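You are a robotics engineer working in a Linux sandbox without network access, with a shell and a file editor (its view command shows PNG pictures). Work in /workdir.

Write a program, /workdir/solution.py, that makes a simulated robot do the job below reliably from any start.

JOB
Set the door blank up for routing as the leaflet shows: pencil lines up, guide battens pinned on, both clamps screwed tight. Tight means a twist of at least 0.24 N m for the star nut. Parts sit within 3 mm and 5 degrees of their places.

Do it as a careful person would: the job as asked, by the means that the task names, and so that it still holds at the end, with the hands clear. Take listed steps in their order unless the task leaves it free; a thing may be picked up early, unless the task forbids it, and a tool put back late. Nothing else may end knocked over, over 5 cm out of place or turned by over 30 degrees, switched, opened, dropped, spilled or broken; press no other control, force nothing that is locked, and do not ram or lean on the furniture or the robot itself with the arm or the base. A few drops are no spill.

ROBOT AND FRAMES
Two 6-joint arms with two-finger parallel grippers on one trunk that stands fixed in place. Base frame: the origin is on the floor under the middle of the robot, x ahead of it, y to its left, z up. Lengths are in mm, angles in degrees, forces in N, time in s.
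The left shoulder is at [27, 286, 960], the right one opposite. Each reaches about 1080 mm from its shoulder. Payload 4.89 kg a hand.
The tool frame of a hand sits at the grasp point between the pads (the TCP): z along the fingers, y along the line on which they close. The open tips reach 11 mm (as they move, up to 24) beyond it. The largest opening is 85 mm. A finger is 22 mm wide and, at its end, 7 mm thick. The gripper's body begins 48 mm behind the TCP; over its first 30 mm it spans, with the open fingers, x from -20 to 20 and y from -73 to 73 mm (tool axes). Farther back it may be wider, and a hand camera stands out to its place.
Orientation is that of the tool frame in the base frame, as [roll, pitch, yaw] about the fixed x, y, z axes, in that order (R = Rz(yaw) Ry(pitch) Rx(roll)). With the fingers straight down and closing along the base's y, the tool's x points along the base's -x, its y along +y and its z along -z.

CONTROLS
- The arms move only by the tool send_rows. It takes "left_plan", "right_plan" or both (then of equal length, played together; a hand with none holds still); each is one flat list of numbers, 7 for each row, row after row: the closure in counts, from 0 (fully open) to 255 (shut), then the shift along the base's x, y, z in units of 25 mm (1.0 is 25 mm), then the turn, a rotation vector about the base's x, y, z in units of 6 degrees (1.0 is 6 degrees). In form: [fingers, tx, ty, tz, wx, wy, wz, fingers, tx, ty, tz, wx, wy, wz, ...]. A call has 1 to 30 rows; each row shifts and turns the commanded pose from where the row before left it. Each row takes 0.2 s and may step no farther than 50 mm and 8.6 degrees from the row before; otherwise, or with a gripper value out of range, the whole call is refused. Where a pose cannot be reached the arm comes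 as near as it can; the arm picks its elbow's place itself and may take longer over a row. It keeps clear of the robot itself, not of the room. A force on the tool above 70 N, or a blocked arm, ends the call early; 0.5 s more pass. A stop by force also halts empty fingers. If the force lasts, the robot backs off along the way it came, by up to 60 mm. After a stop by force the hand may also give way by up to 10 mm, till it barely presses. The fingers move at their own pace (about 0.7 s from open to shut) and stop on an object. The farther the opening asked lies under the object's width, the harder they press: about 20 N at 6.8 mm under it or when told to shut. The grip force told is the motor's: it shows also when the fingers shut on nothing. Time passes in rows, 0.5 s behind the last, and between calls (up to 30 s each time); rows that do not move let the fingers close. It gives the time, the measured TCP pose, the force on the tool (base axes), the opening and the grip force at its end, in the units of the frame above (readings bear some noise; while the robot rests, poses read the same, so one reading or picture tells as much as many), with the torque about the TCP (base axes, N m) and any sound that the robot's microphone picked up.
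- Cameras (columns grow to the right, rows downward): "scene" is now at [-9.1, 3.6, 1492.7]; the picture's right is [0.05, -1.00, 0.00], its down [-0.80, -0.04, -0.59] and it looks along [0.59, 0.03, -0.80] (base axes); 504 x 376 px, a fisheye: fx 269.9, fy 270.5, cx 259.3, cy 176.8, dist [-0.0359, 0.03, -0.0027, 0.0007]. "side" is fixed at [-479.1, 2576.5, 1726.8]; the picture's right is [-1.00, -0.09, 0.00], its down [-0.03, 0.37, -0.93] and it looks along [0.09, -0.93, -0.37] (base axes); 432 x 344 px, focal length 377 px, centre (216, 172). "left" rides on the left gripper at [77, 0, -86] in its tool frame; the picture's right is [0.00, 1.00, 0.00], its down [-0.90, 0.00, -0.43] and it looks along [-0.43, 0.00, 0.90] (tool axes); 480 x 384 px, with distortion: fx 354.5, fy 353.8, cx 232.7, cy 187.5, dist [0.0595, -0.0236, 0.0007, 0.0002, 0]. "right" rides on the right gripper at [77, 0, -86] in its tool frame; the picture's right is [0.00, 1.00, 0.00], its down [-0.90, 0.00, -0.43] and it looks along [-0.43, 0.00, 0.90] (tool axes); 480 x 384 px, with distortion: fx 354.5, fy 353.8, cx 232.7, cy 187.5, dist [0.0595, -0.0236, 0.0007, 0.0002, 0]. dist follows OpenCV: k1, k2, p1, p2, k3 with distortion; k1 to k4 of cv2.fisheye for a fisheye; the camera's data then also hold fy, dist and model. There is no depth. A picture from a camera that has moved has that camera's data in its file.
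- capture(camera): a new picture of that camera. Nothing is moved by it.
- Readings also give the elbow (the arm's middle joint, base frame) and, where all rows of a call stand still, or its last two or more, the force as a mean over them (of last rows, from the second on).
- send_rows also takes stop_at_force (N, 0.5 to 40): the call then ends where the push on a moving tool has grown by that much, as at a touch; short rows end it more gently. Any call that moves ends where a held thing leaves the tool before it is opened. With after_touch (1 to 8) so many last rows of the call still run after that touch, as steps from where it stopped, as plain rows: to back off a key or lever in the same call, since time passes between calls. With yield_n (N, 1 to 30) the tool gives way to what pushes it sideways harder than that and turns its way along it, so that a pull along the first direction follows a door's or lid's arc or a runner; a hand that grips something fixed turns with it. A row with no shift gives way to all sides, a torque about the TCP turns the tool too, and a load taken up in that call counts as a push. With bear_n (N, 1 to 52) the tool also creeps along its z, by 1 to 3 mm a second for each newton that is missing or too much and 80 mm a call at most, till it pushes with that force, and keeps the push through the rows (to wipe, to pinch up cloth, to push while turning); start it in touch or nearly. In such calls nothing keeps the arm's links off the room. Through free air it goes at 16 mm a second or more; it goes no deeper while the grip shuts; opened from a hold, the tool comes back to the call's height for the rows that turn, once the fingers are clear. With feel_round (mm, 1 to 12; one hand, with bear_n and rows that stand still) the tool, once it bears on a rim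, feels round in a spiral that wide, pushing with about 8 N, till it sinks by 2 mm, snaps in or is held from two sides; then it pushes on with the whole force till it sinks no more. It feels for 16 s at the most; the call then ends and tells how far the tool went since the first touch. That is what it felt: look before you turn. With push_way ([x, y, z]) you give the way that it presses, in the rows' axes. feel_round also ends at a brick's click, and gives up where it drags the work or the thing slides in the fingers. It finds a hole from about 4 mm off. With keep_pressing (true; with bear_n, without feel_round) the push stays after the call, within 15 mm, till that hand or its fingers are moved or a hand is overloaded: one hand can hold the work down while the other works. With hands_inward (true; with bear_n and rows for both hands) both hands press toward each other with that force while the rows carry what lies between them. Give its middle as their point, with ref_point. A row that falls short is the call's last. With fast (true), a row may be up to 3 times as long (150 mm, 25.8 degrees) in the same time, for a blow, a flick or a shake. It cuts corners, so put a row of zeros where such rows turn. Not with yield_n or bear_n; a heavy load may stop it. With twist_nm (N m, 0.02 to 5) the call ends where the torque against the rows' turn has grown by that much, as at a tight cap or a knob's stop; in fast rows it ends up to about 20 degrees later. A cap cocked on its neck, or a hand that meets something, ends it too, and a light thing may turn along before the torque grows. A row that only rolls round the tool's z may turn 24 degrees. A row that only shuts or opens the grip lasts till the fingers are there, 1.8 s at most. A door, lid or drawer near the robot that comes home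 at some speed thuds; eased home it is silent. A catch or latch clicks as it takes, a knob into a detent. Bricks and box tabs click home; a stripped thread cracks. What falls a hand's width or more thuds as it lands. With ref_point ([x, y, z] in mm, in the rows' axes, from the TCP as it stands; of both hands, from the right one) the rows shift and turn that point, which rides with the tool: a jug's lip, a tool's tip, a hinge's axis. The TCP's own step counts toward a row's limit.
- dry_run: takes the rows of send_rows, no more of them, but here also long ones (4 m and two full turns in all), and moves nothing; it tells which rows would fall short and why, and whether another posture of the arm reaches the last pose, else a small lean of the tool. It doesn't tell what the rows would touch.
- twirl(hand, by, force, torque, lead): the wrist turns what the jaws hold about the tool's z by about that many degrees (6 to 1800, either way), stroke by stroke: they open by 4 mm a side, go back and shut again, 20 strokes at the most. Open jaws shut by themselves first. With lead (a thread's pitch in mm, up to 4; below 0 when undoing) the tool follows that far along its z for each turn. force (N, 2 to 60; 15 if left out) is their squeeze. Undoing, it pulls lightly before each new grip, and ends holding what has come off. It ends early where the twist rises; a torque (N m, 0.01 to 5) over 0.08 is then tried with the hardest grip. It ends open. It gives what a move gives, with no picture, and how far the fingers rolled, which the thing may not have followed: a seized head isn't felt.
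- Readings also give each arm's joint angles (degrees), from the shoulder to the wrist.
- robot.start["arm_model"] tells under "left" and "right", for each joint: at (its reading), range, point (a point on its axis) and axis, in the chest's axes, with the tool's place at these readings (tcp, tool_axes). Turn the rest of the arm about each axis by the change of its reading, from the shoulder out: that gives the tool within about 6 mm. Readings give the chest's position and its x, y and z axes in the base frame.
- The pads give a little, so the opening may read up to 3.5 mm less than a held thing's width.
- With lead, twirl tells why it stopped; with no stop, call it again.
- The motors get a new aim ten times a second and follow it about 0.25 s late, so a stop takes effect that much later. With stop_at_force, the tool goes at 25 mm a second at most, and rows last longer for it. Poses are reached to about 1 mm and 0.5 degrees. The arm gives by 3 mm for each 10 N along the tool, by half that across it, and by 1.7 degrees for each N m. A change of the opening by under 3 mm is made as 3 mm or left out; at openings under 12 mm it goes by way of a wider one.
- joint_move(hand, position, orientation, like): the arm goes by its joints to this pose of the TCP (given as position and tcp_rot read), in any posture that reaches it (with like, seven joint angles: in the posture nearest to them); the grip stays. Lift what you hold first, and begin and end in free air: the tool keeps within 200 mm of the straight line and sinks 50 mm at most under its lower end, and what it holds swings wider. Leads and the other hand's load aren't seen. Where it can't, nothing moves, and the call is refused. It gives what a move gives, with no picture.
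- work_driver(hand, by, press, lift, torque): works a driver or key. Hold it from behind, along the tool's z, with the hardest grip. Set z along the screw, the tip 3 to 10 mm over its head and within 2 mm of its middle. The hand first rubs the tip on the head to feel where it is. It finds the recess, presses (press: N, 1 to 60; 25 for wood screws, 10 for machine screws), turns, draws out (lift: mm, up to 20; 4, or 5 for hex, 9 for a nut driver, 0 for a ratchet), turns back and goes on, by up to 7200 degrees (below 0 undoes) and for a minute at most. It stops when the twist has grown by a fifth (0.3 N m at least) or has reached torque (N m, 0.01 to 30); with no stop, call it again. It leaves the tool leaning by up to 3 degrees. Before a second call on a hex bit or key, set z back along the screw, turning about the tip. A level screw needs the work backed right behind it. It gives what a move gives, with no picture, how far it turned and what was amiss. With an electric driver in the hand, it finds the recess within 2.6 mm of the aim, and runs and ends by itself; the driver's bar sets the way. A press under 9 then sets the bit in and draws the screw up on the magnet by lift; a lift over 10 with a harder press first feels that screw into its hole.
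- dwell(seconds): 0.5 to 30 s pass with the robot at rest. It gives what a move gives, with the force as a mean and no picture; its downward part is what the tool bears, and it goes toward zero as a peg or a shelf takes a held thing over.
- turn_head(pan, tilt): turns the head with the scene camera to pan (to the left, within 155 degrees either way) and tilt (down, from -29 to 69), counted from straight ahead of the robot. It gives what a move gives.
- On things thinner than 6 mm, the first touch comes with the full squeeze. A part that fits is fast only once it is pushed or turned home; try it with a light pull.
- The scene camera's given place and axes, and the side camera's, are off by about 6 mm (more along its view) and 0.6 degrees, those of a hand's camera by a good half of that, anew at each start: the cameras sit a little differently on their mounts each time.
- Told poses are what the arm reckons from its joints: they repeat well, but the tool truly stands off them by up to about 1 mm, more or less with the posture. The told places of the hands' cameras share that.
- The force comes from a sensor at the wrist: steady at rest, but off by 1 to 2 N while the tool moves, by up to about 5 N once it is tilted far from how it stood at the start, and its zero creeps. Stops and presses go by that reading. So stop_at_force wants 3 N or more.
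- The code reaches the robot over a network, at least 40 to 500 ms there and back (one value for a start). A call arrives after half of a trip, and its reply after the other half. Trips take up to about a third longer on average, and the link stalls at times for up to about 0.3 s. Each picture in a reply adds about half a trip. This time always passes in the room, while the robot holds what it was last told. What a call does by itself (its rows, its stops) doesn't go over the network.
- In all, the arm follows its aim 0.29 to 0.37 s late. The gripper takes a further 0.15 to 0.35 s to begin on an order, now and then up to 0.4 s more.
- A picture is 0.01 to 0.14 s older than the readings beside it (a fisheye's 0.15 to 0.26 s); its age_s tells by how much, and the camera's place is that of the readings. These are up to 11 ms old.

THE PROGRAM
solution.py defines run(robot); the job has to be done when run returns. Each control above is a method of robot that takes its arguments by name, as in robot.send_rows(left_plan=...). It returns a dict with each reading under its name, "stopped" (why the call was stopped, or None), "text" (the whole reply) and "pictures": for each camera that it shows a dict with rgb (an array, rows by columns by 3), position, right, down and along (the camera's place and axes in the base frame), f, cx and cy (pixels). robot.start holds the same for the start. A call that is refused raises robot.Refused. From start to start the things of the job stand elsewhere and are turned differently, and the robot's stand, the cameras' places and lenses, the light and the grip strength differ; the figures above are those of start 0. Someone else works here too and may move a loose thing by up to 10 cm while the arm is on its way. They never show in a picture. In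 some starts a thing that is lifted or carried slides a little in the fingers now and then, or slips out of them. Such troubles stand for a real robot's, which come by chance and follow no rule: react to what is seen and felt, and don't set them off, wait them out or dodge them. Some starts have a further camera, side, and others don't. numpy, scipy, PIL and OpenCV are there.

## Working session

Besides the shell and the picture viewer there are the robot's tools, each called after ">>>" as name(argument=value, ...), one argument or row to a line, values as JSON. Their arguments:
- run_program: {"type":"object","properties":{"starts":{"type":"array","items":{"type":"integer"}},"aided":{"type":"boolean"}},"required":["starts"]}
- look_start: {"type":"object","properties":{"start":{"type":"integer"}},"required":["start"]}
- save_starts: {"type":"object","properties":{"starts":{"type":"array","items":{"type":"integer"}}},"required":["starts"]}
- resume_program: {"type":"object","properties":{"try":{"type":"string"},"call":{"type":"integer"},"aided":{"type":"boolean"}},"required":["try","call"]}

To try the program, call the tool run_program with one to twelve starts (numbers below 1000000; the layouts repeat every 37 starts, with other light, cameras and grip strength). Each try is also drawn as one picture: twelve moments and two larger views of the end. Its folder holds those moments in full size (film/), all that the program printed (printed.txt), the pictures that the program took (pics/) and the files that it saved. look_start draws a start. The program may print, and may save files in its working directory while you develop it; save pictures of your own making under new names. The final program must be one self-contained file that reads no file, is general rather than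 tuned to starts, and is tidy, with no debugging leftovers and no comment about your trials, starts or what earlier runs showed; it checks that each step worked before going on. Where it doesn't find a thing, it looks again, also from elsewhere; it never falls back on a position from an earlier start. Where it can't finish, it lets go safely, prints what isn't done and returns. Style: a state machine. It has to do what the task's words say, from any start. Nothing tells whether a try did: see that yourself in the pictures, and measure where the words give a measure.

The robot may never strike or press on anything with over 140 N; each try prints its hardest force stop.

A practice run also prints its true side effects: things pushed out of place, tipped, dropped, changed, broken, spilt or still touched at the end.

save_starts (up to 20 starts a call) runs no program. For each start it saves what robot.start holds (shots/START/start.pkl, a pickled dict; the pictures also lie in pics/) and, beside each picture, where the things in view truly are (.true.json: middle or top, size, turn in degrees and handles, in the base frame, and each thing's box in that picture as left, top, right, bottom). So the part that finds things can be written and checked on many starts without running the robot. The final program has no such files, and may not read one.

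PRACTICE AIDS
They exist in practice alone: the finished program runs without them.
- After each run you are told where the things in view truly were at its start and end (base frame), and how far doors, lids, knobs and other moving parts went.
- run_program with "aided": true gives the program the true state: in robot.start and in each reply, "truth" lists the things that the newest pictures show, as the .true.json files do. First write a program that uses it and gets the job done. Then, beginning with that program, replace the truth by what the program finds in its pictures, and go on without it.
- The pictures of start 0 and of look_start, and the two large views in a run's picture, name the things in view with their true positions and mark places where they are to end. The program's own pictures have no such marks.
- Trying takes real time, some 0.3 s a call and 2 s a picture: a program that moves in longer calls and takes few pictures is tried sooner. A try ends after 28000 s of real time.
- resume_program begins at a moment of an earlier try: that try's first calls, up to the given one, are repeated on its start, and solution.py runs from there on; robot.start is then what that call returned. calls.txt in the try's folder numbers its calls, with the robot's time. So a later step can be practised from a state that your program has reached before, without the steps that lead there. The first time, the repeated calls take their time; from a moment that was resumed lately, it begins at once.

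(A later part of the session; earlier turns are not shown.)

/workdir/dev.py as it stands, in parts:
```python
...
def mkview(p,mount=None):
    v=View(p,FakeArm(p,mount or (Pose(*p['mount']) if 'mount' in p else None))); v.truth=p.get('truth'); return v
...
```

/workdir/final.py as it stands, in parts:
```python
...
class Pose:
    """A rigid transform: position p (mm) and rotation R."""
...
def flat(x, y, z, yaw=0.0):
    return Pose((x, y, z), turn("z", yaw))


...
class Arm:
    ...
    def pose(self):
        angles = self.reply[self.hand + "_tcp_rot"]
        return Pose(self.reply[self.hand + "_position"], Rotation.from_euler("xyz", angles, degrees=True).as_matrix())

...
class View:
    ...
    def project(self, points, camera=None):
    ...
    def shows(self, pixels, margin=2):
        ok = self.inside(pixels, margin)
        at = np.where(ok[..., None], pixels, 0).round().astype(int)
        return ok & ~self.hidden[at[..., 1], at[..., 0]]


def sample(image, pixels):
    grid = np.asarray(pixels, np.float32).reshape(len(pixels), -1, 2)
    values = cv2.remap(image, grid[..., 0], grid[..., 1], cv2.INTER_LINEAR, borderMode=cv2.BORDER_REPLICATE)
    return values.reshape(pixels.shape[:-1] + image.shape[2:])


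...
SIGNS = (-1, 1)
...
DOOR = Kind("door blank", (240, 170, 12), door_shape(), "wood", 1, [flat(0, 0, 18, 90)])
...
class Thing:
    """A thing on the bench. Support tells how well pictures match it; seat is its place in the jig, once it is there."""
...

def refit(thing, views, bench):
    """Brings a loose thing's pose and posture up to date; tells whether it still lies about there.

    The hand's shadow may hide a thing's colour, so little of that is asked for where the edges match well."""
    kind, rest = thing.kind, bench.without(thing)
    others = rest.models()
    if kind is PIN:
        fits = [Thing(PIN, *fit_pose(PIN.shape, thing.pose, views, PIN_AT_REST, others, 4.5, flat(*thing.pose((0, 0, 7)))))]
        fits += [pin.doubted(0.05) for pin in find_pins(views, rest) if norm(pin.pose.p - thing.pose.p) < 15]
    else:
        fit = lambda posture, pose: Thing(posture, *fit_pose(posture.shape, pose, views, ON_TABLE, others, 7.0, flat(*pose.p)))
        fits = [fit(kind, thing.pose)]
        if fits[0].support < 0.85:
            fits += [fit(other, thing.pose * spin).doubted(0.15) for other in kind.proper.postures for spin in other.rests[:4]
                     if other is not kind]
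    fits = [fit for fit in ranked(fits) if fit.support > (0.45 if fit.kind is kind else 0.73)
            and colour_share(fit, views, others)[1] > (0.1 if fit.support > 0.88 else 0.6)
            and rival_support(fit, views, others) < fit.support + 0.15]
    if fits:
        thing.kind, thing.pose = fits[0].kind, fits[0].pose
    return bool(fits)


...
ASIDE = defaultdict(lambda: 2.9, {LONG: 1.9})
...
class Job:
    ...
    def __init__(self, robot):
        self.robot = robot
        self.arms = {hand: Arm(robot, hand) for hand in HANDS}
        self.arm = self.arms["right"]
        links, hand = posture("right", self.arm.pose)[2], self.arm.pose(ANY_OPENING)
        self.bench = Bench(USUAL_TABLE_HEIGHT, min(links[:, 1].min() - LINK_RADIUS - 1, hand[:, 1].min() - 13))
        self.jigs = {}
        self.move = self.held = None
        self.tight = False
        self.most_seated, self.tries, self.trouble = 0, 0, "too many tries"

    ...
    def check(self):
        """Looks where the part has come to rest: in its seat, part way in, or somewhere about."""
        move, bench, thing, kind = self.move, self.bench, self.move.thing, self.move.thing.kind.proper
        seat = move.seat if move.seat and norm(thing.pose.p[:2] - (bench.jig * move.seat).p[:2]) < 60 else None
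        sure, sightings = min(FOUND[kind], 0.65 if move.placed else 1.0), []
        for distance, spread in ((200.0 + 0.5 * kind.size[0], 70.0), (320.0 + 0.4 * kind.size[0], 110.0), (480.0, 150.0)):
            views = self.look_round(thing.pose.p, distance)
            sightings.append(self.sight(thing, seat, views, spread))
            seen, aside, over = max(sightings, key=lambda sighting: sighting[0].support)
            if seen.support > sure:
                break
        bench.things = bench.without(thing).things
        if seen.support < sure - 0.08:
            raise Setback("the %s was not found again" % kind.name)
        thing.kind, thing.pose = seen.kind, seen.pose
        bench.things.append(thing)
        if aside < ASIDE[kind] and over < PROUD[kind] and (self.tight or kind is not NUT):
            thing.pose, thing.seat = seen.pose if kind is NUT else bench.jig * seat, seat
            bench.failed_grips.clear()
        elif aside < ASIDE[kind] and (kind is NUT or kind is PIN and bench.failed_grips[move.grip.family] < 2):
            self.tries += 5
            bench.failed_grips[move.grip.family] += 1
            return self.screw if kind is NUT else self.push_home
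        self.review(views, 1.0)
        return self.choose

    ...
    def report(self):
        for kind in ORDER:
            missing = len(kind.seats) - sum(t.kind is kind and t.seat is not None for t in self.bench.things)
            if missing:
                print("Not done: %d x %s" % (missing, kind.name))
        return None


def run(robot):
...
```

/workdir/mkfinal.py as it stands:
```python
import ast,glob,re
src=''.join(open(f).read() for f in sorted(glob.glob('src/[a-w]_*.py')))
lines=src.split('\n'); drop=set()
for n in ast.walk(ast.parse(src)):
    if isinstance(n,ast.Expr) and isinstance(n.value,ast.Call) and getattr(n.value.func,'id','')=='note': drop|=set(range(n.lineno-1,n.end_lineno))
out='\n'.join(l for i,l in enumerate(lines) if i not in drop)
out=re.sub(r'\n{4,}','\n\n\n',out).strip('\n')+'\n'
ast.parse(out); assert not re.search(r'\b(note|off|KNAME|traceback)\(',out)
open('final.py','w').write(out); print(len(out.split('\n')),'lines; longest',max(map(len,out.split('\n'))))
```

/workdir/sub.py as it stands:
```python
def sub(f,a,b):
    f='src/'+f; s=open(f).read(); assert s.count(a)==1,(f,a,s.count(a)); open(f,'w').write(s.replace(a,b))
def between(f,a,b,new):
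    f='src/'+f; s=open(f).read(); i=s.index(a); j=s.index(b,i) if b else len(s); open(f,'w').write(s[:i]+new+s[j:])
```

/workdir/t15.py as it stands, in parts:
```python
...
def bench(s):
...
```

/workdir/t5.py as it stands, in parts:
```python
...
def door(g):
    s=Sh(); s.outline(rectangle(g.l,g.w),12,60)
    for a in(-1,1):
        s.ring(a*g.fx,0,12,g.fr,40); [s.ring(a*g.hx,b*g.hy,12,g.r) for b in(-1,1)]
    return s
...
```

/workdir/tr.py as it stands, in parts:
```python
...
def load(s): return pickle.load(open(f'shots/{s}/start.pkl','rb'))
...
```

View /workdir/v/a.png

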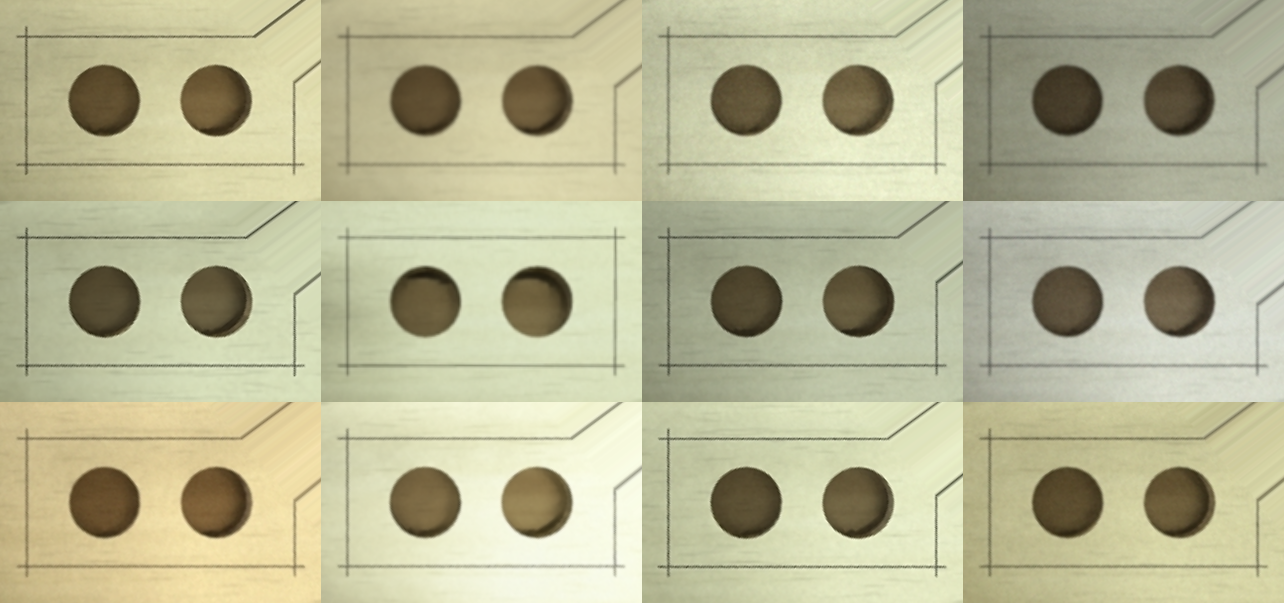

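```bash
cd /workdir && cat > e1.py <<'EOF'
from sub import *
sub('f_find.py','''def refit(thing, views, bench):''','''def shows_pencil_lines(door, views):
    """Whether the long sides of the window stand out dark on the door's upper face."""
    bands = np.array([[(x, side * 32 + across, DOOR.size[2]) for across in (-4, -1, 0, 1, 4)]
                      for x in range(-60, 61, 5) for side in SIGNS])
    contrasts = []
    for view in views:
        pixels = view.project(door.pose(bands))
        tones = sample(view.tone, pixels).mean(2)[view.shows(pixels).all(1)]
        contrasts += list(tones[:, [0, -1]].mean(1) - tones[:, 1:-1].min(1))
    return len(contrasts) > 10 and np.median(contrasts) > 0.05


def refit(thing, views, bench):''')
sub('h_job.py','''        self.tight = False
        self.most_seated''','''        self.tight = self.lines_up = False
        self.most_seated''')
sub('h_job.py','''        bench.things.append(thing)
        if aside < ASIDE[kind] and over''','''        bench.things.append(thing)
        if kind is DOOR:
            self.lines_up = shows_pencil_lines(thing, views)
        if aside < ASIDE[kind] and over''')
sub('h_job.py','''                print("Not done: %d x %s" % (missing, kind.name))
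''','''                print("Not done: %d x %s" % (missing, kind.name))
        if not self.lines_up:
            print("Not done: the pencil lines were not seen on the door's upper face")
''')
EOF
python3 e1.py; cat > t73.py <<'EOF'
exec(open('dev.py').read())
_m=np.median; got=[]
for R,P,p in pickle.load(open('doors.pkl','rb')):
    V=[mkview(s) for s in P]; row=[]
    np.median=lambda c: (row.append(round(float(_m(c)),3)),_m(c))[1]
    ok=[bool(shows_pencil_lines(Thing(DOOR,Pose(*p)*flat(0,dy,0)),V)) for dy in (0,8,-8)]; np.median=_m
    got.append(row+ok)
got=np.array(got); print(len(got),got.min(0),got.max(0))
EOF
python3 t73.py; python3 mkfinal.py && cp final.py solution.py && python3 -m py_compile solution.py; md5sum solution.py
```

```text
24 [ 0.15 -0.01 -0.01  1.    0.    0.  ] [0.38 0.01 0.01 1.   0.   0.  ]
2153 lines; longest 128
49c30373574890a09f8ad3a6326b95c3  solution.py
```

>>> run_program(
  starts=[224,225,226,227,228,229,230,231,232,233,234,235],
)

```text
start 224: the program ran to its end; ended at 1457 s after 511 calls; force stops 0; side effects: none; picture: runs/038_start224/film.png
truly, at the start (base frame, mm): door blank middle [915.0, 314.0, 768.0], turned -2.0 degrees; guide pin middle [607.0, 250.0, 747.0], turned 105.0 degrees; guide pin middle [766.0, 175.0, 747.0], turned 83.0 degrees; guide pin middle [752.0, 445.0, 747.0], turned 64.0 degrees; guide pin middle [741.0, 331.0, 747.0], turned 148.0 degrees; backing strip middle [686.0, 97.0, 749.0], turned -88.0 degrees; long guide batten middle [852.0, -269.0, 748.0], turned -9.0 degrees; short guide batten middle [959.0, -414.0, 748.0], turned -78.0 degrees; clamp bar middle [645.0, -505.0, 746.0], turned 54.0 degrees; backing strip middle [662.0, -195.0, 749.0], turned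 -83.0 degrees; long guide batten middle [847.0, -330.0, 748.0], turned 0.0 degrees; short guide batten middle [927.0, -553.0, 748.0], turned 127.0 degrees; clamp bar middle [773.0, -405.0, 746.0], turned -93.0 degrees; star nut middle [710.0, -390.0, 750.0], turned -20.0 degrees; star nut middle [797.0, -480.0, 750.0], turned -178.0 degrees; guide pin block middle [670.0, 315.0, 751.0], turned -90.0 degrees
truly, at the end (base frame, mm): door blank middle [840.0, -41.0, 779.0], turned -90.0 degrees; guide pin middle [913.0, 68.0, 795.0], turned 73.0 degrees; guide pin middle [767.0, 67.0, 795.0], turned 91.0 degrees; guide pin middle [914.0, -149.0, 795.0], turned 55.0 degrees; backing strip middle [783.0, -40.0, 764.0], turned -90.0 degrees; long guide batten middle [767.0, -41.0, 793.0], turned -90.0 degrees; short guide batten middle [840.0, 68.0, 793.0], turned -90.0 degrees; clamp bar middle [840.0, 105.0, 807.0], turned -91.0 degrees; backing strip middle [897.0, -41.0, 764.0], turned -90.0 degrees; long guide batten middle [913.0, -40.0, 793.0], turned 90.0 degrees; short guide batten middle [840.0, -149.0, 793.0], turned -90.0 degrees; clamp bar middle [840.0, -187.0, 807.0], turned 90.0 degrees; star nut middle [840.0, -186.0, 823.0], turned -47.0 degrees; star nut middle [840.0, 106.0, 823.0], turned 175.0 degrees
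truly, parts that move: green box right inner wall turns from 90 (shut) to 0 (open) degrees: 0 at the start, 0 to 0 on the way, 0 at the end

start 225: the program ran to its end; ended at 3516 s after 562 calls; force stops 0; side effects: none; picture: runs/038_start225/film.png
truly, at the start (base frame, mm): door blank middle [933.0, 348.0, 768.0], turned 7.0 degrees; guide pin middle [730.0, 362.0, 747.0], turned 38.0 degrees; guide pin middle [710.0, 511.0, 747.0], turned 58.0 degrees; guide pin middle [795.0, 214.0, 747.0], turned -99.0 degrees; backing strip middle [664.0, 134.0, 749.0], turned -93.0 degrees; long guide batten middle [862.0, -228.0, 748.0], turned -7.0 degrees; short guide batten middle [887.0, -384.0, 748.0], turned 92.0 degrees; clamp bar middle [771.0, -522.0, 746.0], turned -65.0 degrees; backing strip middle [667.0, -128.0, 749.0], turned -83.0 degrees; long guide batten middle [855.0, -284.0, 748.0], turned 0.0 degrees; short guide batten middle [912.0, -498.0, 748.0], turned 104.0 degrees; clamp bar middle [887.0, -337.0, 746.0], turned -171.0 degrees; star nut middle [657.0, -375.0, 750.0], turned -44.0 degrees; star nut middle [648.0, -303.0, 750.0], turned 21.0 degrees; guide pin block middle [670.0, 365.0, 751.0], turned -90.0 degrees
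truly, at the end (base frame, mm): door blank middle [840.0, 10.0, 779.0], turned 90.0 degrees; guide pin middle [913.0, 118.0, 795.0], turned 79.0 degrees; guide pin middle [767.0, -99.0, 795.0], turned 84.0 degrees; guide pin middle [766.0, 118.0, 795.0], turned 84.0 degrees; backing strip middle [897.0, 10.0, 764.0], turned -90.0 degrees; long guide batten middle [767.0, 10.0, 793.0], turned -90.0 degrees; short guide batten middle [839.0, 118.0, 793.0], turned 90.0 degrees; clamp bar middle [840.0, -136.0, 807.0], turned 90.0 degrees; backing strip middle [783.0, 10.0, 764.0], turned -90.0 degrees; long guide batten middle [913.0, 10.0, 793.0], turned 90.0 degrees; short guide batten middle [840.0, -98.0, 793.0], turned -90.0 degrees; clamp bar middle [841.0, 156.0, 807.0], turned -102.0 degrees; star nut middle [839.0, 156.0, 823.0], turned 112.0 degrees; star nut middle [648.0, -303.0, 750.0], turned 21.0 degrees
truly, parts that move: green box right inner wall turns from 90 (shut) to 0 (open) degrees: 0 at the start, 0 to 0 on the way, 0 at the end
Gave up: the left arm was stopped on its way
Not done: 2 x star nut

start 226: the program ran to its end; ended at 1246 s after 470 calls; force stops 0; side effects: none; picture: runs/038_start226/film.png
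truly, at the start (base frame, mm): door blank middle [965.0, 345.0, 768.0], turned 3.0 degrees; guide pin middle [805.0, 250.0, 747.0], turned -66.0 degrees; guide pin middle [655.0, 409.0, 747.0], turned 20.0 degrees; guide pin middle [690.0, 241.0, 747.0], turned -145.0 degrees; guide pin middle [637.0, 497.0, 747.0], turned -143.0 degrees; backing strip middle [649.0, 143.0, 749.0], turned -89.0 degrees; long guide batten middle [862.0, -247.0, 748.0], turned 2.0 degrees; short guide batten middle [908.0, -345.0, 748.0], turned -91.0 degrees; clamp bar middle [782.0, -460.0, 746.0], turned -23.0 degrees; backing strip middle [667.0, -147.0, 749.0], turned -89.0 degrees; long guide batten middle [773.0, -298.0, 748.0], turned 1.0 degrees; short guide batten middle [952.0, -404.0, 748.0], turned -82.0 degrees; clamp bar middle [977.0, -491.0, 746.0], turned 115.0 degrees; star nut middle [699.0, -369.0, 750.0], turned 60.0 degrees; star nut middle [669.0, -496.0, 750.0], turned -23.0 degrees
truly, at the end (base frame, mm): door blank middle [840.0, 10.0, 779.0], turned -90.0 degrees; guide pin middle [767.0, 118.0, 795.0], turned -146.0 degrees; guide pin middle [913.0, -97.0, 795.0], turned 67.0 degrees; guide pin middle [913.0, 118.0, 795.0], turned 72.0 degrees; backing strip middle [897.0, 10.0, 764.0], turned -90.0 degrees; long guide batten middle [767.0, 10.0, 793.0], turned 90.0 degrees; short guide batten middle [840.0, 118.0, 793.0], turned -90.0 degrees; clamp bar middle [840.0, 155.0, 807.0], turned 90.0 degrees; backing strip middle [783.0, 10.0, 764.0], turned -90.0 degrees; long guide batten middle [913.0, 10.0, 793.0], turned 90.0 degrees; short guide batten middle [840.0, -98.0, 793.0], turned -90.0 degrees; clamp bar middle [840.0, -137.0, 807.0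], turned -90.0 degrees; star nut middle [840.0, 156.0, 823.0], turned 72.0 degrees; star nut middle [840.0, -136.0, 823.0], turned 18.0 degrees
truly, parts that move: green box right inner wall turns from 90 (shut) to 0 (open) degrees: 0 at the start, 0 to 0 on the way, 0 at the end

start 227: the program ran to its end; ended at 1441 s after 510 calls; force stops 0; side effects: none; picture: runs/038_start227/film.png
truly, at the start (base frame, mm): door blank middle [850.0, 275.0, 768.0], turned 0.0 degrees; guide pin middle [714.0, 425.0, 747.0], turned -21.0 degrees; guide pin middle [658.0, 412.0, 747.0], turned -97.0 degrees; guide pin middle [773.0, 450.0, 747.0], turned -43.0 degrees; guide pin middle [603.0, 195.0, 747.0], turned 142.0 degrees; backing strip middle [685.0, 87.0, 749.0], turned -80.0 degrees; long guide batten middle [964.0, -32.0, 748.0], turned 86.0 degrees; short guide batten middle [1011.0, -309.0, 748.0], turned 87.0 degrees; clamp bar middle [653.0, -356.0, 746.0], turned -94.0 degrees; backing strip middle [670.0, -175.0, 749.0], turned -90.0 degrees; long guide batten middle [868.0, -538.0, 748.0], turned -159.0 degrees; short guide batten middle [915.0, -413.0, 748.0], turned -114.0 degrees; clamp bar middle [786.0, -358.0, 746.0], turned -67.0 degrees; star nut middle [643.0, -447.0, 750.0], turned 101.0 degrees; star nut middle [718.0, -337.0, 750.0], turned -18.0 degrees; guide pin block middle [670.0, 315.0, 751.0], turned -90.0 degrees
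truly, at the end (base frame, mm): door blank middle [840.0, -41.0, 779.0], turned 90.0 degrees; guide pin middle [767.0, 68.0, 795.0], turned 76.0 degrees; guide pin middle [913.0, 68.0, 795.0], turned 79.0 degrees; guide pin middle [913.0, -149.0, 795.0], turned 64.0 degrees; backing strip middle [783.0, -41.0, 764.0], turned -90.0 degrees; long guide batten middle [767.0, -40.0, 793.0], turned -90.0 degrees; short guide batten middle [840.0, -149.0, 793.0], turned 90.0 degrees; clamp bar middle [840.0, -186.0, 807.0], turned 90.0 degrees; backing strip middle [897.0, -41.0, 764.0], turned -90.0 degrees; long guide batten middle [913.0, -40.0, 793.0], turned -90.0 degrees; short guide batten middle [840.0, 68.0, 793.0], turned -90.0 degrees; clamp bar middle [840.0, 105.0, 807.0], turned 90.0 degrees; star nut middle [840.0, 106.0, 823.0], turned 126.0 degrees; star nut middle [840.0, -186.0, 823.0], turned -45.0 degrees
truly, parts that move: green box right inner wall turns from 90 (shut) to 0 (open) degrees: 0 at the start, 0 to 0 on the way, 0 at the end

start 228: the program ran to its end; ended at 1302 s after 489 calls; force stops 0; side effects: none; picture: runs/038_start228/film.png
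truly, at the start (base frame, mm): door blank middle [896.0, 301.0, 768.0], turned -2.0 degrees; guide pin middle [735.0, 101.0, 762.0], turned -88.0 degrees; guide pin middle [704.0, 435.0, 747.0], turned 57.0 degrees; guide pin middle [615.0, 294.0, 747.0], turned 28.0 degrees; guide pin middle [609.0, 11.0, 747.0], turned -105.0 degrees; backing strip middle [670.0, 95.0, 749.0], turned -90.0 degrees; long guide batten middle [893.0, -258.0, 748.0], turned 3.0 degrees; short guide batten middle [825.0, -400.0, 748.0], turned -90.0 degrees; clamp bar middle [749.0, -524.0, 746.0], turned -22.0 degrees; backing strip middle [667.0, -212.0, 749.0], turned -78.0 degrees; long guide batten middle [900.0, -333.0, 748.0], turned -2.0 degrees; short guide batten middle [866.0, -443.0, 748.0], turned -91.0 degrees; clamp bar middle [867.0, -507.0, 746.0], turned 172.0 degrees; star nut middle [744.0, -451.0, 750.0], turned -176.0 degrees; star nut middle [689.0, -439.0, 750.0], turned 105.0 degrees; guide pin block middle [670.0, 315.0, 751.0], turned -90.0 degrees
truly, at the end (base frame, mm): door blank middle [840.0, -40.0, 779.0], turned -90.0 degrees; guide pin middle [767.0, 68.0, 795.0], turned 169.0 degrees; guide pin middle [913.0, -148.0, 795.0], turned 70.0 degrees; guide pin middle [767.0, -148.0, 795.0], turned 77.0 degrees; guide pin middle [914.0, 67.0, 795.0], turned 123.0 degrees; backing strip middle [783.0, -40.0, 764.0], turned -90.0 degrees; long guide batten middle [767.0, -40.0, 793.0], turned 90.0 degrees; short guide batten middle [840.0, 68.0, 793.0], turned -90.0 degrees; clamp bar middle [840.0, 105.0, 807.0], turned 90.0 degrees; backing strip middle [897.0, -41.0, 764.0], turned -90.0 degrees; long guide batten middle [913.0, -40.0, 793.0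], turned 90.0 degrees; short guide batten middle [840.0, -148.0, 793.0], turned -90.0 degrees; clamp bar middle [839.0, -187.0, 807.0], turned -90.0 degrees; star nut middle [840.0, -186.0, 823.0], turned 143.0 degrees; star nut middle [840.0, 106.0, 823.0], turned 133.0 degrees

start 229: the program ran to its end; ended at 1467 s after 539 calls; force stops 0; side effects: none; picture: runs/038_start229/film.png
truly, at the start (base frame, mm): door blank middle [849.0, 301.0, 768.0], turned 13.0 degrees; guide pin middle [733.0, 164.0, 747.0], turned 134.0 degrees; guide pin middle [603.0, 270.0, 747.0], turned 159.0 degrees; guide pin middle [685.0, 446.0, 747.0], turned -73.0 degrees; guide pin middle [857.0, 209.0, 747.0], turned 55.0 degrees; backing strip middle [656.0, 102.0, 749.0], turned -86.0 degrees; long guide batten middle [880.0, -277.0, 748.0], turned -178.0 degrees; short guide batten middle [973.0, -403.0, 748.0], turned -88.0 degrees; clamp bar middle [655.0, -394.0, 746.0], turned -1.0 degrees; backing strip middle [642.0, -170.0, 749.0], turned -91.0 degrees; long guide batten middle [833.0, -325.0, 748.0], turned -1.0 degrees; short guide batten middle [957.0, -533.0, 748.0], turned -12.0 degrees; clamp bar middle [748.0, -407.0, 746.0], turned -70.0 degrees; star nut middle [619.0, -476.0, 750.0], turned 20.0 degrees; star nut middle [781.0, -570.0, 750.0], turned 9.0 degrees; guide pin block middle [670.0, 315.0, 751.0], turned -90.0 degrees
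truly, at the end (base frame, mm): door blank middle [839.0, -40.0, 779.0], turned 90.0 degrees; guide pin middle [767.0, 68.0, 795.0], turned 148.0 degrees; guide pin middle [913.0, -147.0, 795.0], turned 75.0 degrees; guide pin middle [913.0, 68.0, 795.0], turned 94.0 degrees; guide pin middle [766.0, -148.0, 795.0], turned -9.0 degrees; backing strip middle [897.0, -40.0, 764.0], turned 90.0 degrees; long guide batten middle [766.0, -40.0, 793.0], turned -90.0 degrees; short guide batten middle [840.0, 68.0, 793.0], turned -90.0 degrees; clamp bar middle [840.0, 106.0, 807.0], turned 90.0 degrees; backing strip middle [783.0, -40.0, 764.0], turned -90.0 degrees; long guide batten middle [913.0, -39.0, 793.0], turned 90.0 degrees; short guide batten middle [840.0, -148.0, 793.0], turned 90.0 degrees; clamp bar middle [841.0, -187.0, 807.0], turned 90.0 degrees; star nut middle [840.0, 106.0, 823.0], turned -178.0 degrees; star nut middle [840.0, -186.0, 823.0], turned 18.0 degrees
truly, parts that move: green box right inner wall turns from 90 (shut) to 0 (open) degrees: 0 at the start, 0 to 0 on the way, 0 at the end

start 230: the program ran to its end; ended at 1230 s after 453 calls; force stops 0; side effects: none; picture: runs/038_start230/film.png
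truly, at the start (base frame, mm): door blank middle [909.0, 295.0, 768.0], turned 6.0 degrees; guide pin middle [740.0, 357.0, 747.0], turned -158.0 degrees; guide pin middle [726.0, 155.0, 747.0], turned 4.0 degrees; guide pin middle [643.0, 472.0, 747.0], turned -98.0 degrees; backing strip middle [659.0, 88.0, 749.0], turned -92.0 degrees; long guide batten middle [867.0, -271.0, 748.0], turned 7.0 degrees; short guide batten middle [1038.0, -467.0, 748.0], turned -145.0 degrees; clamp bar middle [724.0, -386.0, 746.0], turned 4.0 degrees; backing strip middle [674.0, -169.0, 749.0], turned -87.0 degrees; long guide batten middle [840.0, -334.0, 748.0], turned 0.0 degrees; short guide batten middle [941.0, -484.0, 748.0], turned 0.0 degrees; clamp bar middle [792.0, -463.0, 746.0], turned 87.0 degrees; star nut middle [730.0, -444.0, 750.0], turned 123.0 degrees; star nut middle [736.0, -589.0, 750.0], turned -50.0 degrees; guide pin block middle [670.0, 315.0, 751.0], turned -90.0 degrees
truly, at the end (base frame, mm): door blank middle [840.0, -40.0, 779.0], turned 90.0 degrees; guide pin middle [912.0, -148.0, 795.0], turned 75.0 degrees; guide pin middle [913.0, 68.0, 795.0], turned 67.0 degrees; guide pin middle [767.0, 68.0, 795.0], turned 97.0 degrees; guide pin middle [767.0, -148.0, 795.0], turned 49.0 degrees; backing strip middle [897.0, -41.0, 764.0], turned -90.0 degrees; long guide batten middle [767.0, -40.0, 793.0], turned 90.0 degrees; short guide batten middle [840.0, -148.0, 793.0], turned -90.0 degrees; clamp bar middle [841.0, -185.0, 807.0], turned 90.0 degrees; backing strip middle [783.0, -41.0, 764.0], turned -90.0 degrees; long guide batten middle [913.0, -41.0, 793.0], turned 90.0 degrees; short guide batten middle [840.0, 68.0, 793.0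], turned 90.0 degrees; clamp bar middle [840.0, 105.0, 807.0], turned -90.0 degrees; star nut middle [840.0, 106.0, 823.0], turned 117.0 degrees; star nut middle [840.0, -186.0, 823.0], turned -161.0 degrees
truly, parts that move: green box right inner wall turns from 90 (shut) to 0 (open) degrees: 0 at the start, 0 to 0 on the way, 0 at the end; green box right wall top turns from 90 (shut) to 0 (open) degrees: 0 at the start, 0 to 0 on the way, 0 at the end

start 231: the program ran to its end; ended at 1350 s after 464 calls; force stops 0; side effects: none; picture: runs/038_start231/film.png
truly, at the start (base frame, mm): door blank middle [850.0, 275.0, 768.0], turned 0.0 degrees; guide pin middle [685.0, 419.0, 747.0], turned 76.0 degrees; guide pin middle [839.0, 390.0, 747.0], turned -124.0 degrees; guide pin middle [618.0, 291.0, 747.0], turned -173.0 degrees; backing strip middle [651.0, 98.0, 749.0], turned 77.0 degrees; long guide batten middle [957.0, -145.0, 748.0], turned 90.0 degrees; short guide batten middle [859.0, -374.0, 748.0], turned -84.0 degrees; clamp bar middle [838.0, -550.0, 746.0], turned -39.0 degrees; backing strip middle [649.0, -211.0, 749.0], turned -91.0 degrees; long guide batten middle [826.0, -323.0, 748.0], turned 2.0 degrees; short guide batten middle [871.0, -443.0, 748.0], turned -98.0 degrees; clamp bar middle [713.0, -444.0, 746.0], turned 108.0 degrees; star nut middle [644.0, -425.0, 750.0], turned -33.0 degrees; star nut middle [643.0, -513.0, 750.0], turned -15.0 degrees; guide pin block middle [670.0, 315.0, 751.0], turned -90.0 degrees; blank rest middle [850.0, 275.0, 751.0], turned 0.0 degrees
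truly, at the end (base frame, mm): door blank middle [841.0, -40.0, 779.0], turned 90.0 degrees; guide pin middle [913.0, 67.0, 795.0], turned 75.0 degrees; guide pin middle [767.0, 68.0, 795.0], turned 54.0 degrees; guide pin middle [913.0, -148.0, 795.0], turned 76.0 degrees; guide pin middle [767.0, -148.0, 795.0], turned 60.0 degrees; backing strip middle [896.0, -41.0, 764.0], turned 90.0 degrees; long guide batten middle [767.0, -40.0, 793.0], turned 90.0 degrees; short guide batten middle [840.0, -148.0, 793.0], turned -90.0 degrees; clamp bar middle [840.0, -187.0, 807.0], turned 90.0 degrees; backing strip middle [783.0, -40.0, 764.0], turned -90.0 degrees; long guide batten middle [913.0, -40.0, 793.0], turned 90.0 degrees; short guide batten middle [840.0, 68.0, 793.0], turned -90.0 degrees; clamp bar middle [840.0, 105.0, 807.0], turned -90.0 degrees; star nut middle [840.0, 106.0, 823.0], turned 0.0 degrees; star nut middle [840.0, -186.0, 823.0], turned -47.0 degrees

start 232: the program ran to its end; ended at 1175 s after 450 calls; force stops 0; side effects: none; picture: runs/038_start232/film.png
truly, at the start (base frame, mm): door blank middle [850.0, 275.0, 768.0], turned 0.0 degrees; guide pin middle [824.0, 408.0, 747.0], turned -170.0 degrees; guide pin middle [956.0, 162.0, 747.0], turned 154.0 degrees; guide pin middle [598.0, 89.0, 747.0], turned 57.0 degrees; backing strip middle [670.0, 95.0, 749.0], turned -90.0 degrees; long guide batten middle [837.0, -277.0, 748.0], turned -4.0 degrees; short guide batten middle [696.0, -488.0, 748.0], turned -177.0 degrees; clamp bar middle [898.0, -539.0, 746.0], turned 99.0 degrees; backing strip middle [652.0, -179.0, 749.0], turned -94.0 degrees; long guide batten middle [799.0, -336.0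, 748.0], turned 0.0 degrees; short guide batten middle [977.0, -416.0, 748.0], turned -63.0 degrees; clamp bar middle [749.0, -424.0, 746.0], turned -101.0 degrees; star nut middle [633.0, -489.0, 750.0], turned -59.0 degrees; star nut middle [815.0, -467.0, 750.0], turned 155.0 degrees; guide pin block middle [670.0, 315.0, 751.0], turned -90.0 degrees; blank rest middle [850.0, 275.0, 751.0], turned 0.0 degrees
truly, at the end (base frame, mm): door blank middle [840.0, -40.0, 779.0], turned 90.0 degrees; guide pin middle [767.0, -148.0, 795.0], turned 14.0 degrees; guide pin middle [767.0, 68.0, 795.0], turned 74.0 degrees; guide pin middle [913.0, -148.0, 795.0], turned 75.0 degrees; guide pin middle [913.0, 68.0, 795.0], turned 71.0 degrees; backing strip middle [784.0, -40.0, 764.0], turned -90.0 degrees; long guide batten middle [767.0, -40.0, 793.0], turned 90.0 degrees; short guide batten middle [840.0, -148.0, 793.0], turned -90.0 degrees; clamp bar middle [841.0, 105.0, 807.0], turned -90.0 degrees; backing strip middle [896.0, -41.0, 764.0], turned -90.0 degrees; long guide batten middle [913.0, -40.0, 793.0], turned 90.0 degrees; short guide batten middle [839.0, 68.0, 793.0], turned -90.0 degrees; clamp bar middle [840.0, -187.0, 807.0], turned 90.0 degrees; star nut middle [840.0, -186.0, 823.0], turned -103.0 degrees; star nut middle [840.0, 106.0, 823.0], turned -171.0 degrees
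truly, parts that move: green box right inner wall turns from 90 (shut) to 0 (open) degrees: 0 at the start, 0 to 0 on the way, 0 at the end

start 233: the program ran to its end; ended at 1262 s after 464 calls; force stops 0; side effects: none; picture: runs/038_start233/film.png
truly, at the start (base frame, mm): door blank middle [850.0, 275.0, 768.0], turned 0.0 degrees; guide pin middle [799.0, 396.0, 747.0], turned -108.0 degrees; guide pin middle [709.0, 295.0, 747.0], turned 174.0 degrees; guide pin middle [777.0, 175.0, 747.0], turned 122.0 degrees; guide pin middle [746.0, 440.0, 747.0], turned -15.0 degrees; backing strip middle [667.0, 92.0, 749.0], turned -92.0 degrees; long guide batten middle [862.0, -269.0, 748.0], turned 7.0 degrees; short guide batten middle [946.0, -394.0, 748.0], turned -92.0 degrees; clamp bar middle [718.0, -473.0, 746.0], turned 16.0 degrees; backing strip middle [672.0, -179.0, 749.0], turned -82.0 degrees; long guide batten middle [885.0, -327.0, 748.0], turned -2.0 degrees; short guide batten middle [907.0, -442.0, 748.0], turned -91.0 degrees; clamp bar middle [823.0, -492.0, 746.0], turned 169.0 degrees; star nut middle [1001.0, -505.0, 750.0], turned 97.0 degrees; star nut middle [698.0, -396.0, 750.0], turned -155.0 degrees; guide pin block middle [670.0, 315.0, 751.0], turned -90.0 degrees
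truly, at the end (base frame, mm): door blank middle [840.0, -40.0, 779.0], turned 90.0 degrees; guide pin middle [913.0, 68.0, 795.0], turned 72.0 degrees; guide pin middle [767.0, 68.0, 795.0], turned 148.0 degrees; guide pin middle [913.0, -148.0, 795.0], turned 67.0 degrees; backing strip middle [783.0, -40.0, 764.0], turned -90.0 degrees; long guide batten middle [767.0, -40.0, 793.0], turned 90.0 degrees; short guide batten middle [839.0, 68.0, 793.0], turned -90.0 degrees; clamp bar middle [840.0, -186.0, 807.0], turned 90.0 degrees; backing strip middle [897.0, -41.0, 764.0], turned -90.0 degrees; long guide batten middle [913.0, -40.0, 793.0], turned 90.0 degrees; short guide batten middle [840.0, -148.0, 793.0], turned -90.0 degrees; clamp bar middle [840.0, 105.0, 807.0], turned -90.0 degrees; star nut middle [840.0, -186.0, 823.0], turned 88.0 degrees; star nut middle [840.0, 106.0, 823.0], turned -104.0 degrees
truly, parts that move: green box right inner wall turns from 90 (shut) to 0 (open) degrees: 0 at the start, 0 to 0 on the way, 0 at the end

start 234: the program ran to its end; ended at 1359 s after 487 calls; force stops 0; side effects: none; picture: runs/038_start234/film.png
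truly, at the start (base frame, mm): door blank middle [935.0, 302.0, 768.0], turned -4.0 degrees; guide pin middle [893.0, 164.0, 747.0], turned 108.0 degrees; guide pin middle [765.0, 422.0, 747.0], turned 161.0 degrees; guide pin middle [738.0, 369.0, 747.0], turned -114.0 degrees; guide pin middle [690.0, 258.0, 747.0], turned -107.0 degrees; backing strip middle [649.0, 108.0, 749.0], turned -87.0 degrees; long guide batten middle [885.0, -273.0, 748.0], turned 7.0 degrees; short guide batten middle [857.0, -389.0, 748.0], turned -91.0 degrees; clamp bar middle [663.0, -414.0, 746.0], turned -77.0 degrees; backing strip middle [678.0, -190.0, 749.0], turned -87.0 degrees; long guide batten middle [861.0, -343.0, 748.0], turned -1.0 degrees; short guide batten middle [1055.0, -430.0, 748.0], turned -27.0 degrees; clamp bar middle [726.0, -470.0, 746.0], turned -103.0 degrees; star nut middle [887.0, -447.0, 750.0], turned 147.0 degrees; star nut middle [648.0, -516.0, 750.0], turned -35.0 degrees; guide pin block middle [737.0, 288.0, 751.0], turned -101.0 degrees
truly, at the end (base frame, mm): door blank middle [840.0, -40.0, 779.0], turned -90.0 degrees; guide pin middle [767.0, 68.0, 795.0], turned 68.0 degrees; guide pin middle [913.0, 68.0, 795.0], turned 62.0 degrees; guide pin middle [767.0, -148.0, 795.0], turned 57.0 degrees; guide pin middle [913.0, -148.0, 795.0], turned 80.0 degrees; backing strip middle [897.0, -40.0, 764.0], turned -90.0 degrees; long guide batten middle [913.0, -40.0, 793.0], turned 90.0 degrees; short guide batten middle [840.0, 68.0, 793.0], turned -90.0 degrees; clamp bar middle [840.0, 105.0, 807.0], turned 90.0 degrees; backing strip middle [783.0, -40.0, 764.0], turned -90.0 degrees; long guide batten middle [767.0, -40.0,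 793.0], turned 90.0 degrees; short guide batten middle [840.0, -148.0, 793.0], turned -90.0 degrees; clamp bar middle [839.0, -187.0, 807.0], turned 90.0 degrees; star nut middle [840.0, 106.0, 823.0], turned -169.0 degrees; star nut middle [840.0, -186.0, 823.0], turned -25.0 degrees
truly, parts that move: green box right inner wall turns from 90 (shut) to 0 (open) degrees: 0 at the start, 0 to 0 on the way, 0 at the end; green box right back ear turns from 90 (shut) to 0 (open) degrees: 0 at the start, 0 to 0 on the way, 0 at the end

start 235: the program ran to its end; ended at 1429 s after 514 calls; force stops 0; side effects: none; picture: runs/038_start235/film.png
truly, at the start (base frame, mm): door blank middle [851.0, 351.0, 768.0], turned -1.0 degrees; guide pin middle [807.0, 521.0, 747.0], turned 52.0 degrees; guide pin middle [751.0, 480.0, 747.0], turned -49.0 degrees; guide pin middle [753.0, 547.0, 747.0], turned 139.0 degrees; backing strip middle [671.0, 206.0, 749.0], turned -90.0 degrees; long guide batten middle [869.0, -155.0, 748.0], turned -2.0 degrees; short guide batten middle [916.0, -286.0, 748.0], turned -88.0 degrees; clamp bar middle [707.0, -322.0, 746.0], turned 66.0 degrees; backing strip middle [678.0, -116.0, 749.0], turned -91.0 degrees; long guide batten middle [937.0, -237.0, 748.0], turned 2.0 degrees; short guide batten middle [1020.0, -404.0, 748.0], turned -47.0 degrees; clamp bar middle [731.0, -417.0, 746.0], turned -173.0 degrees; star nut middle [905.0, -367.0, 750.0], turned 91.0 degrees; star nut middle [847.0, -355.0, 750.0], turned -100.0 degrees; guide pin block middle [670.0, 415.0, 751.0], turned -90.0 degrees; blank rest middle [851.0, 351.0, 751.0], turned -1.0 degrees
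truly, at the end (base frame, mm): door blank middle [840.0, 60.0, 779.0], turned -90.0 degrees; guide pin middle [767.0, -48.0, 795.0], turned 80.0 degrees; guide pin middle [913.0, 168.0, 795.0], turned 96.0 degrees; guide pin middle [767.0, 168.0, 795.0], turned 55.0 degrees; backing strip middle [897.0, 59.0, 764.0], turned -90.0 degrees; long guide batten middle [767.0, 60.0, 793.0], turned 90.0 degrees; short guide batten middle [840.0, 168.0, 793.0], turned -90.0 degrees; clamp bar middle [840.0, 205.0, 807.0], turned -90.0 degrees; backing strip middle [784.0, 59.0, 764.0], turned -90.0 degrees; long guide batten middle [913.0, 60.0, 793.0], turned 90.0 degrees; short guide batten middle [840.0, -48.0, 793.0], turned 90.0 degrees; clamp bar middle [841.0, -87.0, 807.0], turned -90.0 degrees; star nut middle [840.0, -86.0, 823.0], turned 85.0 degrees; star nut middle [840.0, 206.0, 823.0], turned -100.0 degrees
truly, parts that move: green box right inner wall turns from 90 (shut) to 0 (open) degrees: 0 at the start, 0 to 0 on the way, 0 at the end; green box right outer wall turns from 90 (shut) to 0 (open) degrees: -0 at the start, -0 to -0 on the way, -0 at the end; green box right front ear turns from 90 (shut) to 0 (open) degrees: -0 at the start, -0 to -0 on the way, -0 at the end
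```

```bash
cd /workdir && ls runs/038_start225 && cat runs/038_start225/printed.txt | tail -5; awk '$1>=440' runs/038_start225/calls.txt | cut -c1-170 | head -130
```

```text
calls.txt
film
film.png
pics
printed.txt
solution.py
Gave up: the left arm was stopped on its way
Not done: 2 x star nut
440 994.0 s send_rows
441 1058.6 s twirl
442 1064.1 s send_rows
443 1127.4 s twirl
444 1132.9 s send_rows
445 1196.4 s twirl
446 1201.9 s send_rows
447 1265.2 s twirl
448 1270.7 s send_rows
449 1334.5 s twirl
450 1336.0 s send_rows
451 1337.5 s send_rows
452 1341.5 s send_rows
453 1341.5 s capture
454 1343.6 s send_rows
455 1343.6 s capture
456 1350.1 s send_rows
457 1354.7 s send_rows
458 1355.7 s send_rows
459 1358.0 s send_rows
460 1421.5 s twirl
461 1427.0 s send_rows
462 1490.8 s twirl
463 1496.3 s send_rows
464 1559.6 s twirl
465 1565.0 s send_rows
466 1630.4 s twirl
467 1635.9 s send_rows
468 1699.7 s twirl
469 1705.2 s send_rows
470 1768.4 s twirl
471 1769.9 s send_rows
472 1771.4 s send_rows
473 1775.4 s send_rows
474 1775.5 s capture
475 1777.5 s send_rows
476 1777.5 s capture
477 1779.5 s send_rows
478 1784.1 s send_rows
479 1785.1 s send_rows
480 1787.2 s send_rows
481 1851.8 s twirl
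482 1857.2 s send_rows
483 1922.3 s twirl
484 1927.8 s send_rows
485 1991.3 s twirl
486 1996.8 s send_rows
487 2060.4 s twirl
488 2065.8 s send_rows
489 2129.1 s twirl
490 2134.6 s send_rows
491 2199.0 s twirl
492 2200.5 s send_rows
493 2202.0 s send_rows
494 2206.0 s send_rows
495 2206.1 s capture
496 2208.1 s send_rows
497 2208.2 s capture
498 2210.1 s send_rows
499 2214.6 s send_rows
500 2215.7 s send_rows
501 2217.8 s send_rows
502 2282.0 s twirl
503 2287.5 s send_rows
504 2350.8 s twirl
505 2356.2 s send_rows
506 2419.3 s twirl
507 2424.8 s send_rows
508 2488.0 s twirl
509 2493.5 s send_rows
510 2556.7 s twirl
511 2562.2 s send_rows
512 2625.8 s twirl
513 2627.5 s send_rows
514 2629.1 s send_rows
515 2633.0 s send_rows
516 2633.1 s capture
517 2635.1 s send_rows
518 2635.2 s capture
519 2643.1 s send_rows
520 2647.6 s send_rows
521 2648.7 s send_rows
522 2650.7 s send_rows
523 2714.3 s twirl
524 2719.8 s send_rows
525 2783.6 s twirl
526 2789.1 s send_rows
527 2852.3 s twirl
528 2857.8 s send_rows
529 2921.0 s twirl
530 2926.5 s send_rows
531 2989.8 s twirl
532 2995.2 s send_rows
533 3058.5 s twirl
534 3060.2 s send_rows
535 3061.7 s send_rows
536 3065.7 s send_rows
537 3065.7 s capture
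538 3067.8 s send_rows
539 3067.8 s capture
540 3076.4 s send_rows
541 3080.9 s send_rows
542 3082.0 s send_rows
543 3084.1 s send_rows
544 3148.4 s twirl
545 3153.9 s send_rows
546 3217.4 s twirl
547 3222.9 s send_rows
548 3286.1 s twirl
549 3291.6 s send_rows
550 3355.6 s twirl
551 3361.1 s send_rows
552 3424.3 s twirl
553 3429.8 s send_rows
554 3493.4 s twirl
555 3495.1 s send_rows
556 3496.6 s send_rows
557 3500.6 s send_rows
558 3500.6 s capture
559 3502.6 s send_rows
560 3502.7 s capture
561 3511.0 s send_rows
562 3515.5 s send_rows
```

View /workdir/runs/038_start225/film.png

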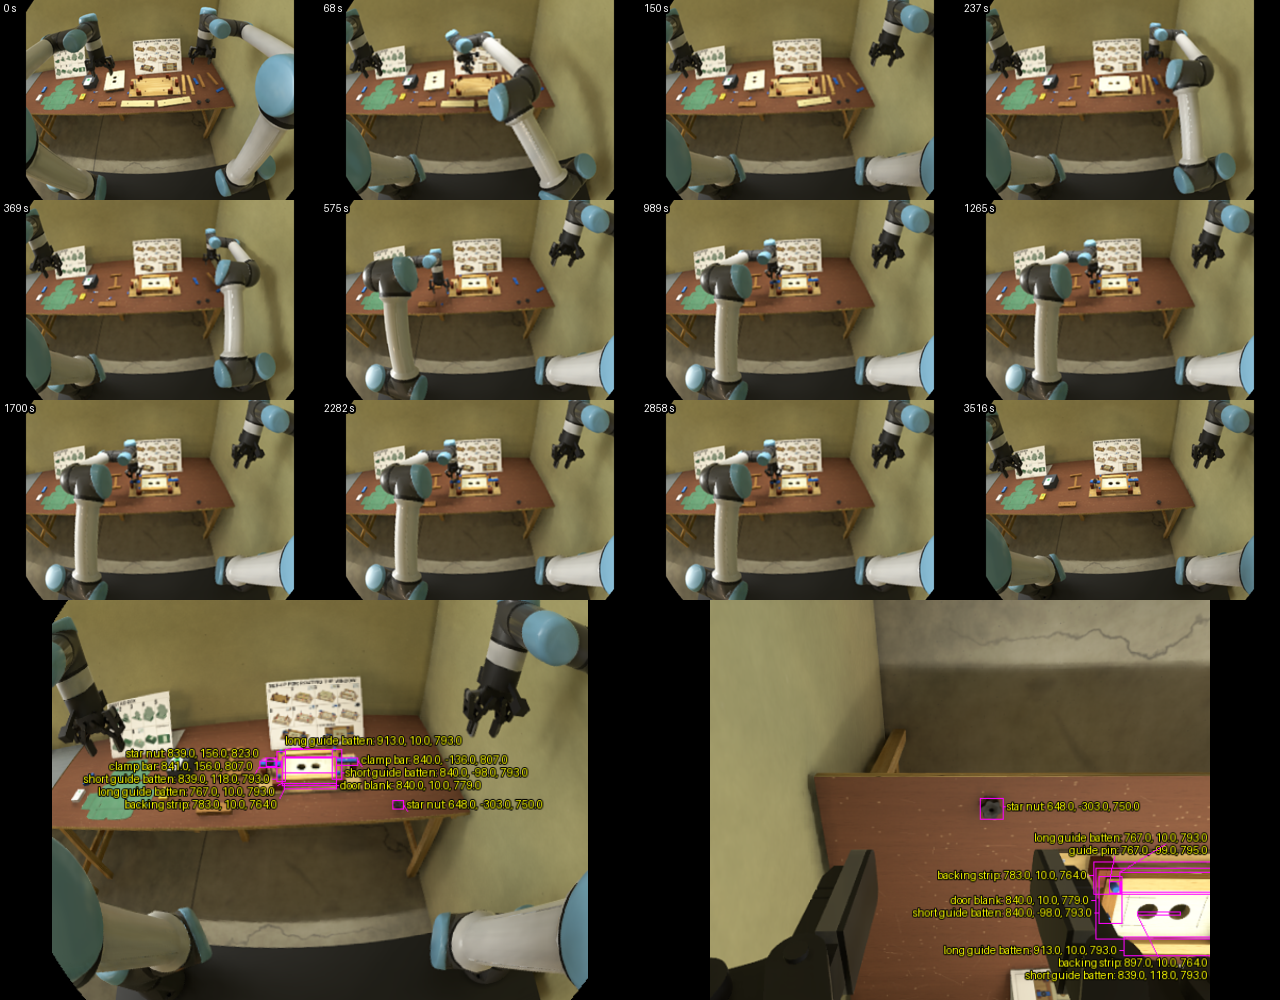

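```bash
cd /workdir && awk '$1>=395 && $1<441' runs/038_start225/calls.txt | awk '{printf "%s:%s:%s ",$1,$2,$4}'; echo; ls runs/038_start225/pics | grep png | sort -n | tail -28 | tr '\n' ' '
```

```text
395:831.7:send_rows 396:833.2:send_rows 397:834.7:send_rows 398:838.1:send_rows 399:842.7:send_rows 400:842.8:capture 401:844.6:send_rows 402:849.3:send_rows 403:849.4:capture 404:850.6:send_rows 405:852.6:send_rows 406:854.2:send_rows 407:856.1:send_rows 408:856.1:capture 409:858.9:send_rows 410:860.4:send_rows 411:862.4:send_rows 412:862.5:capture 413:866.5:send_rows 414:866.6:capture 415:877.1:send_rows 416:877.2:capture 417:879.8:send_rows 418:879.9:capture 419:893.6:send_rows 420:893.7:capture 421:895.6:send_rows 422:899.4:send_rows 423:899.4:capture 424:900.6:send_rows 425:902.6:send_rows 426:904.0:send_rows 427:905.7:send_rows 428:905.8:capture 429:911.1:send_rows 430:911.2:capture 431:914.0:send_rows 432:916.3:send_rows 433:916.4:capture 434:919.5:send_rows 435:921.0:send_rows 436:922.2:send_rows 437:923.2:send_rows 438:925.3:send_rows 439:988.6:twirl 440:994.0:send_rows 
428_right.png 430_right.png 432_right.png 435_right.png 447_left.png 450_left.png 455_left.png 459_left.png 461_left.png 463_left.png 465_left.png 468_left.png 471_left.png 476_left.png 478_left.png 481_left.png 507_left.png 509_left.png 531_left.png 533_left.png 555_left.png 557_left.png 579_left.png 581_left.png 603_left.png 605_left.png 626_left.png 628_left.png 
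```

```bash
cd /workdir && python3 - <<'EOF'
import cv2,numpy as np
ims=[]
for n in (461,463,465,468,471,476,478,481,507,509,531,628):
    im=cv2.imread('runs/038_start225/pics/%d_left.png'%n)[::-1,::-1].copy(); im=cv2.resize(im,None,fx=.85,fy=.85,interpolation=cv2.INTER_AREA); cv2.putText(im,str(n),(5,20),0,.6,(0,255,255),2); ims.append(im)
cv2.imwrite('v/a.png',np.vstack([np.hstack(ims[i:i+4]) for i in (0,4,8)]))
EOF
```

```text
(no output)
```

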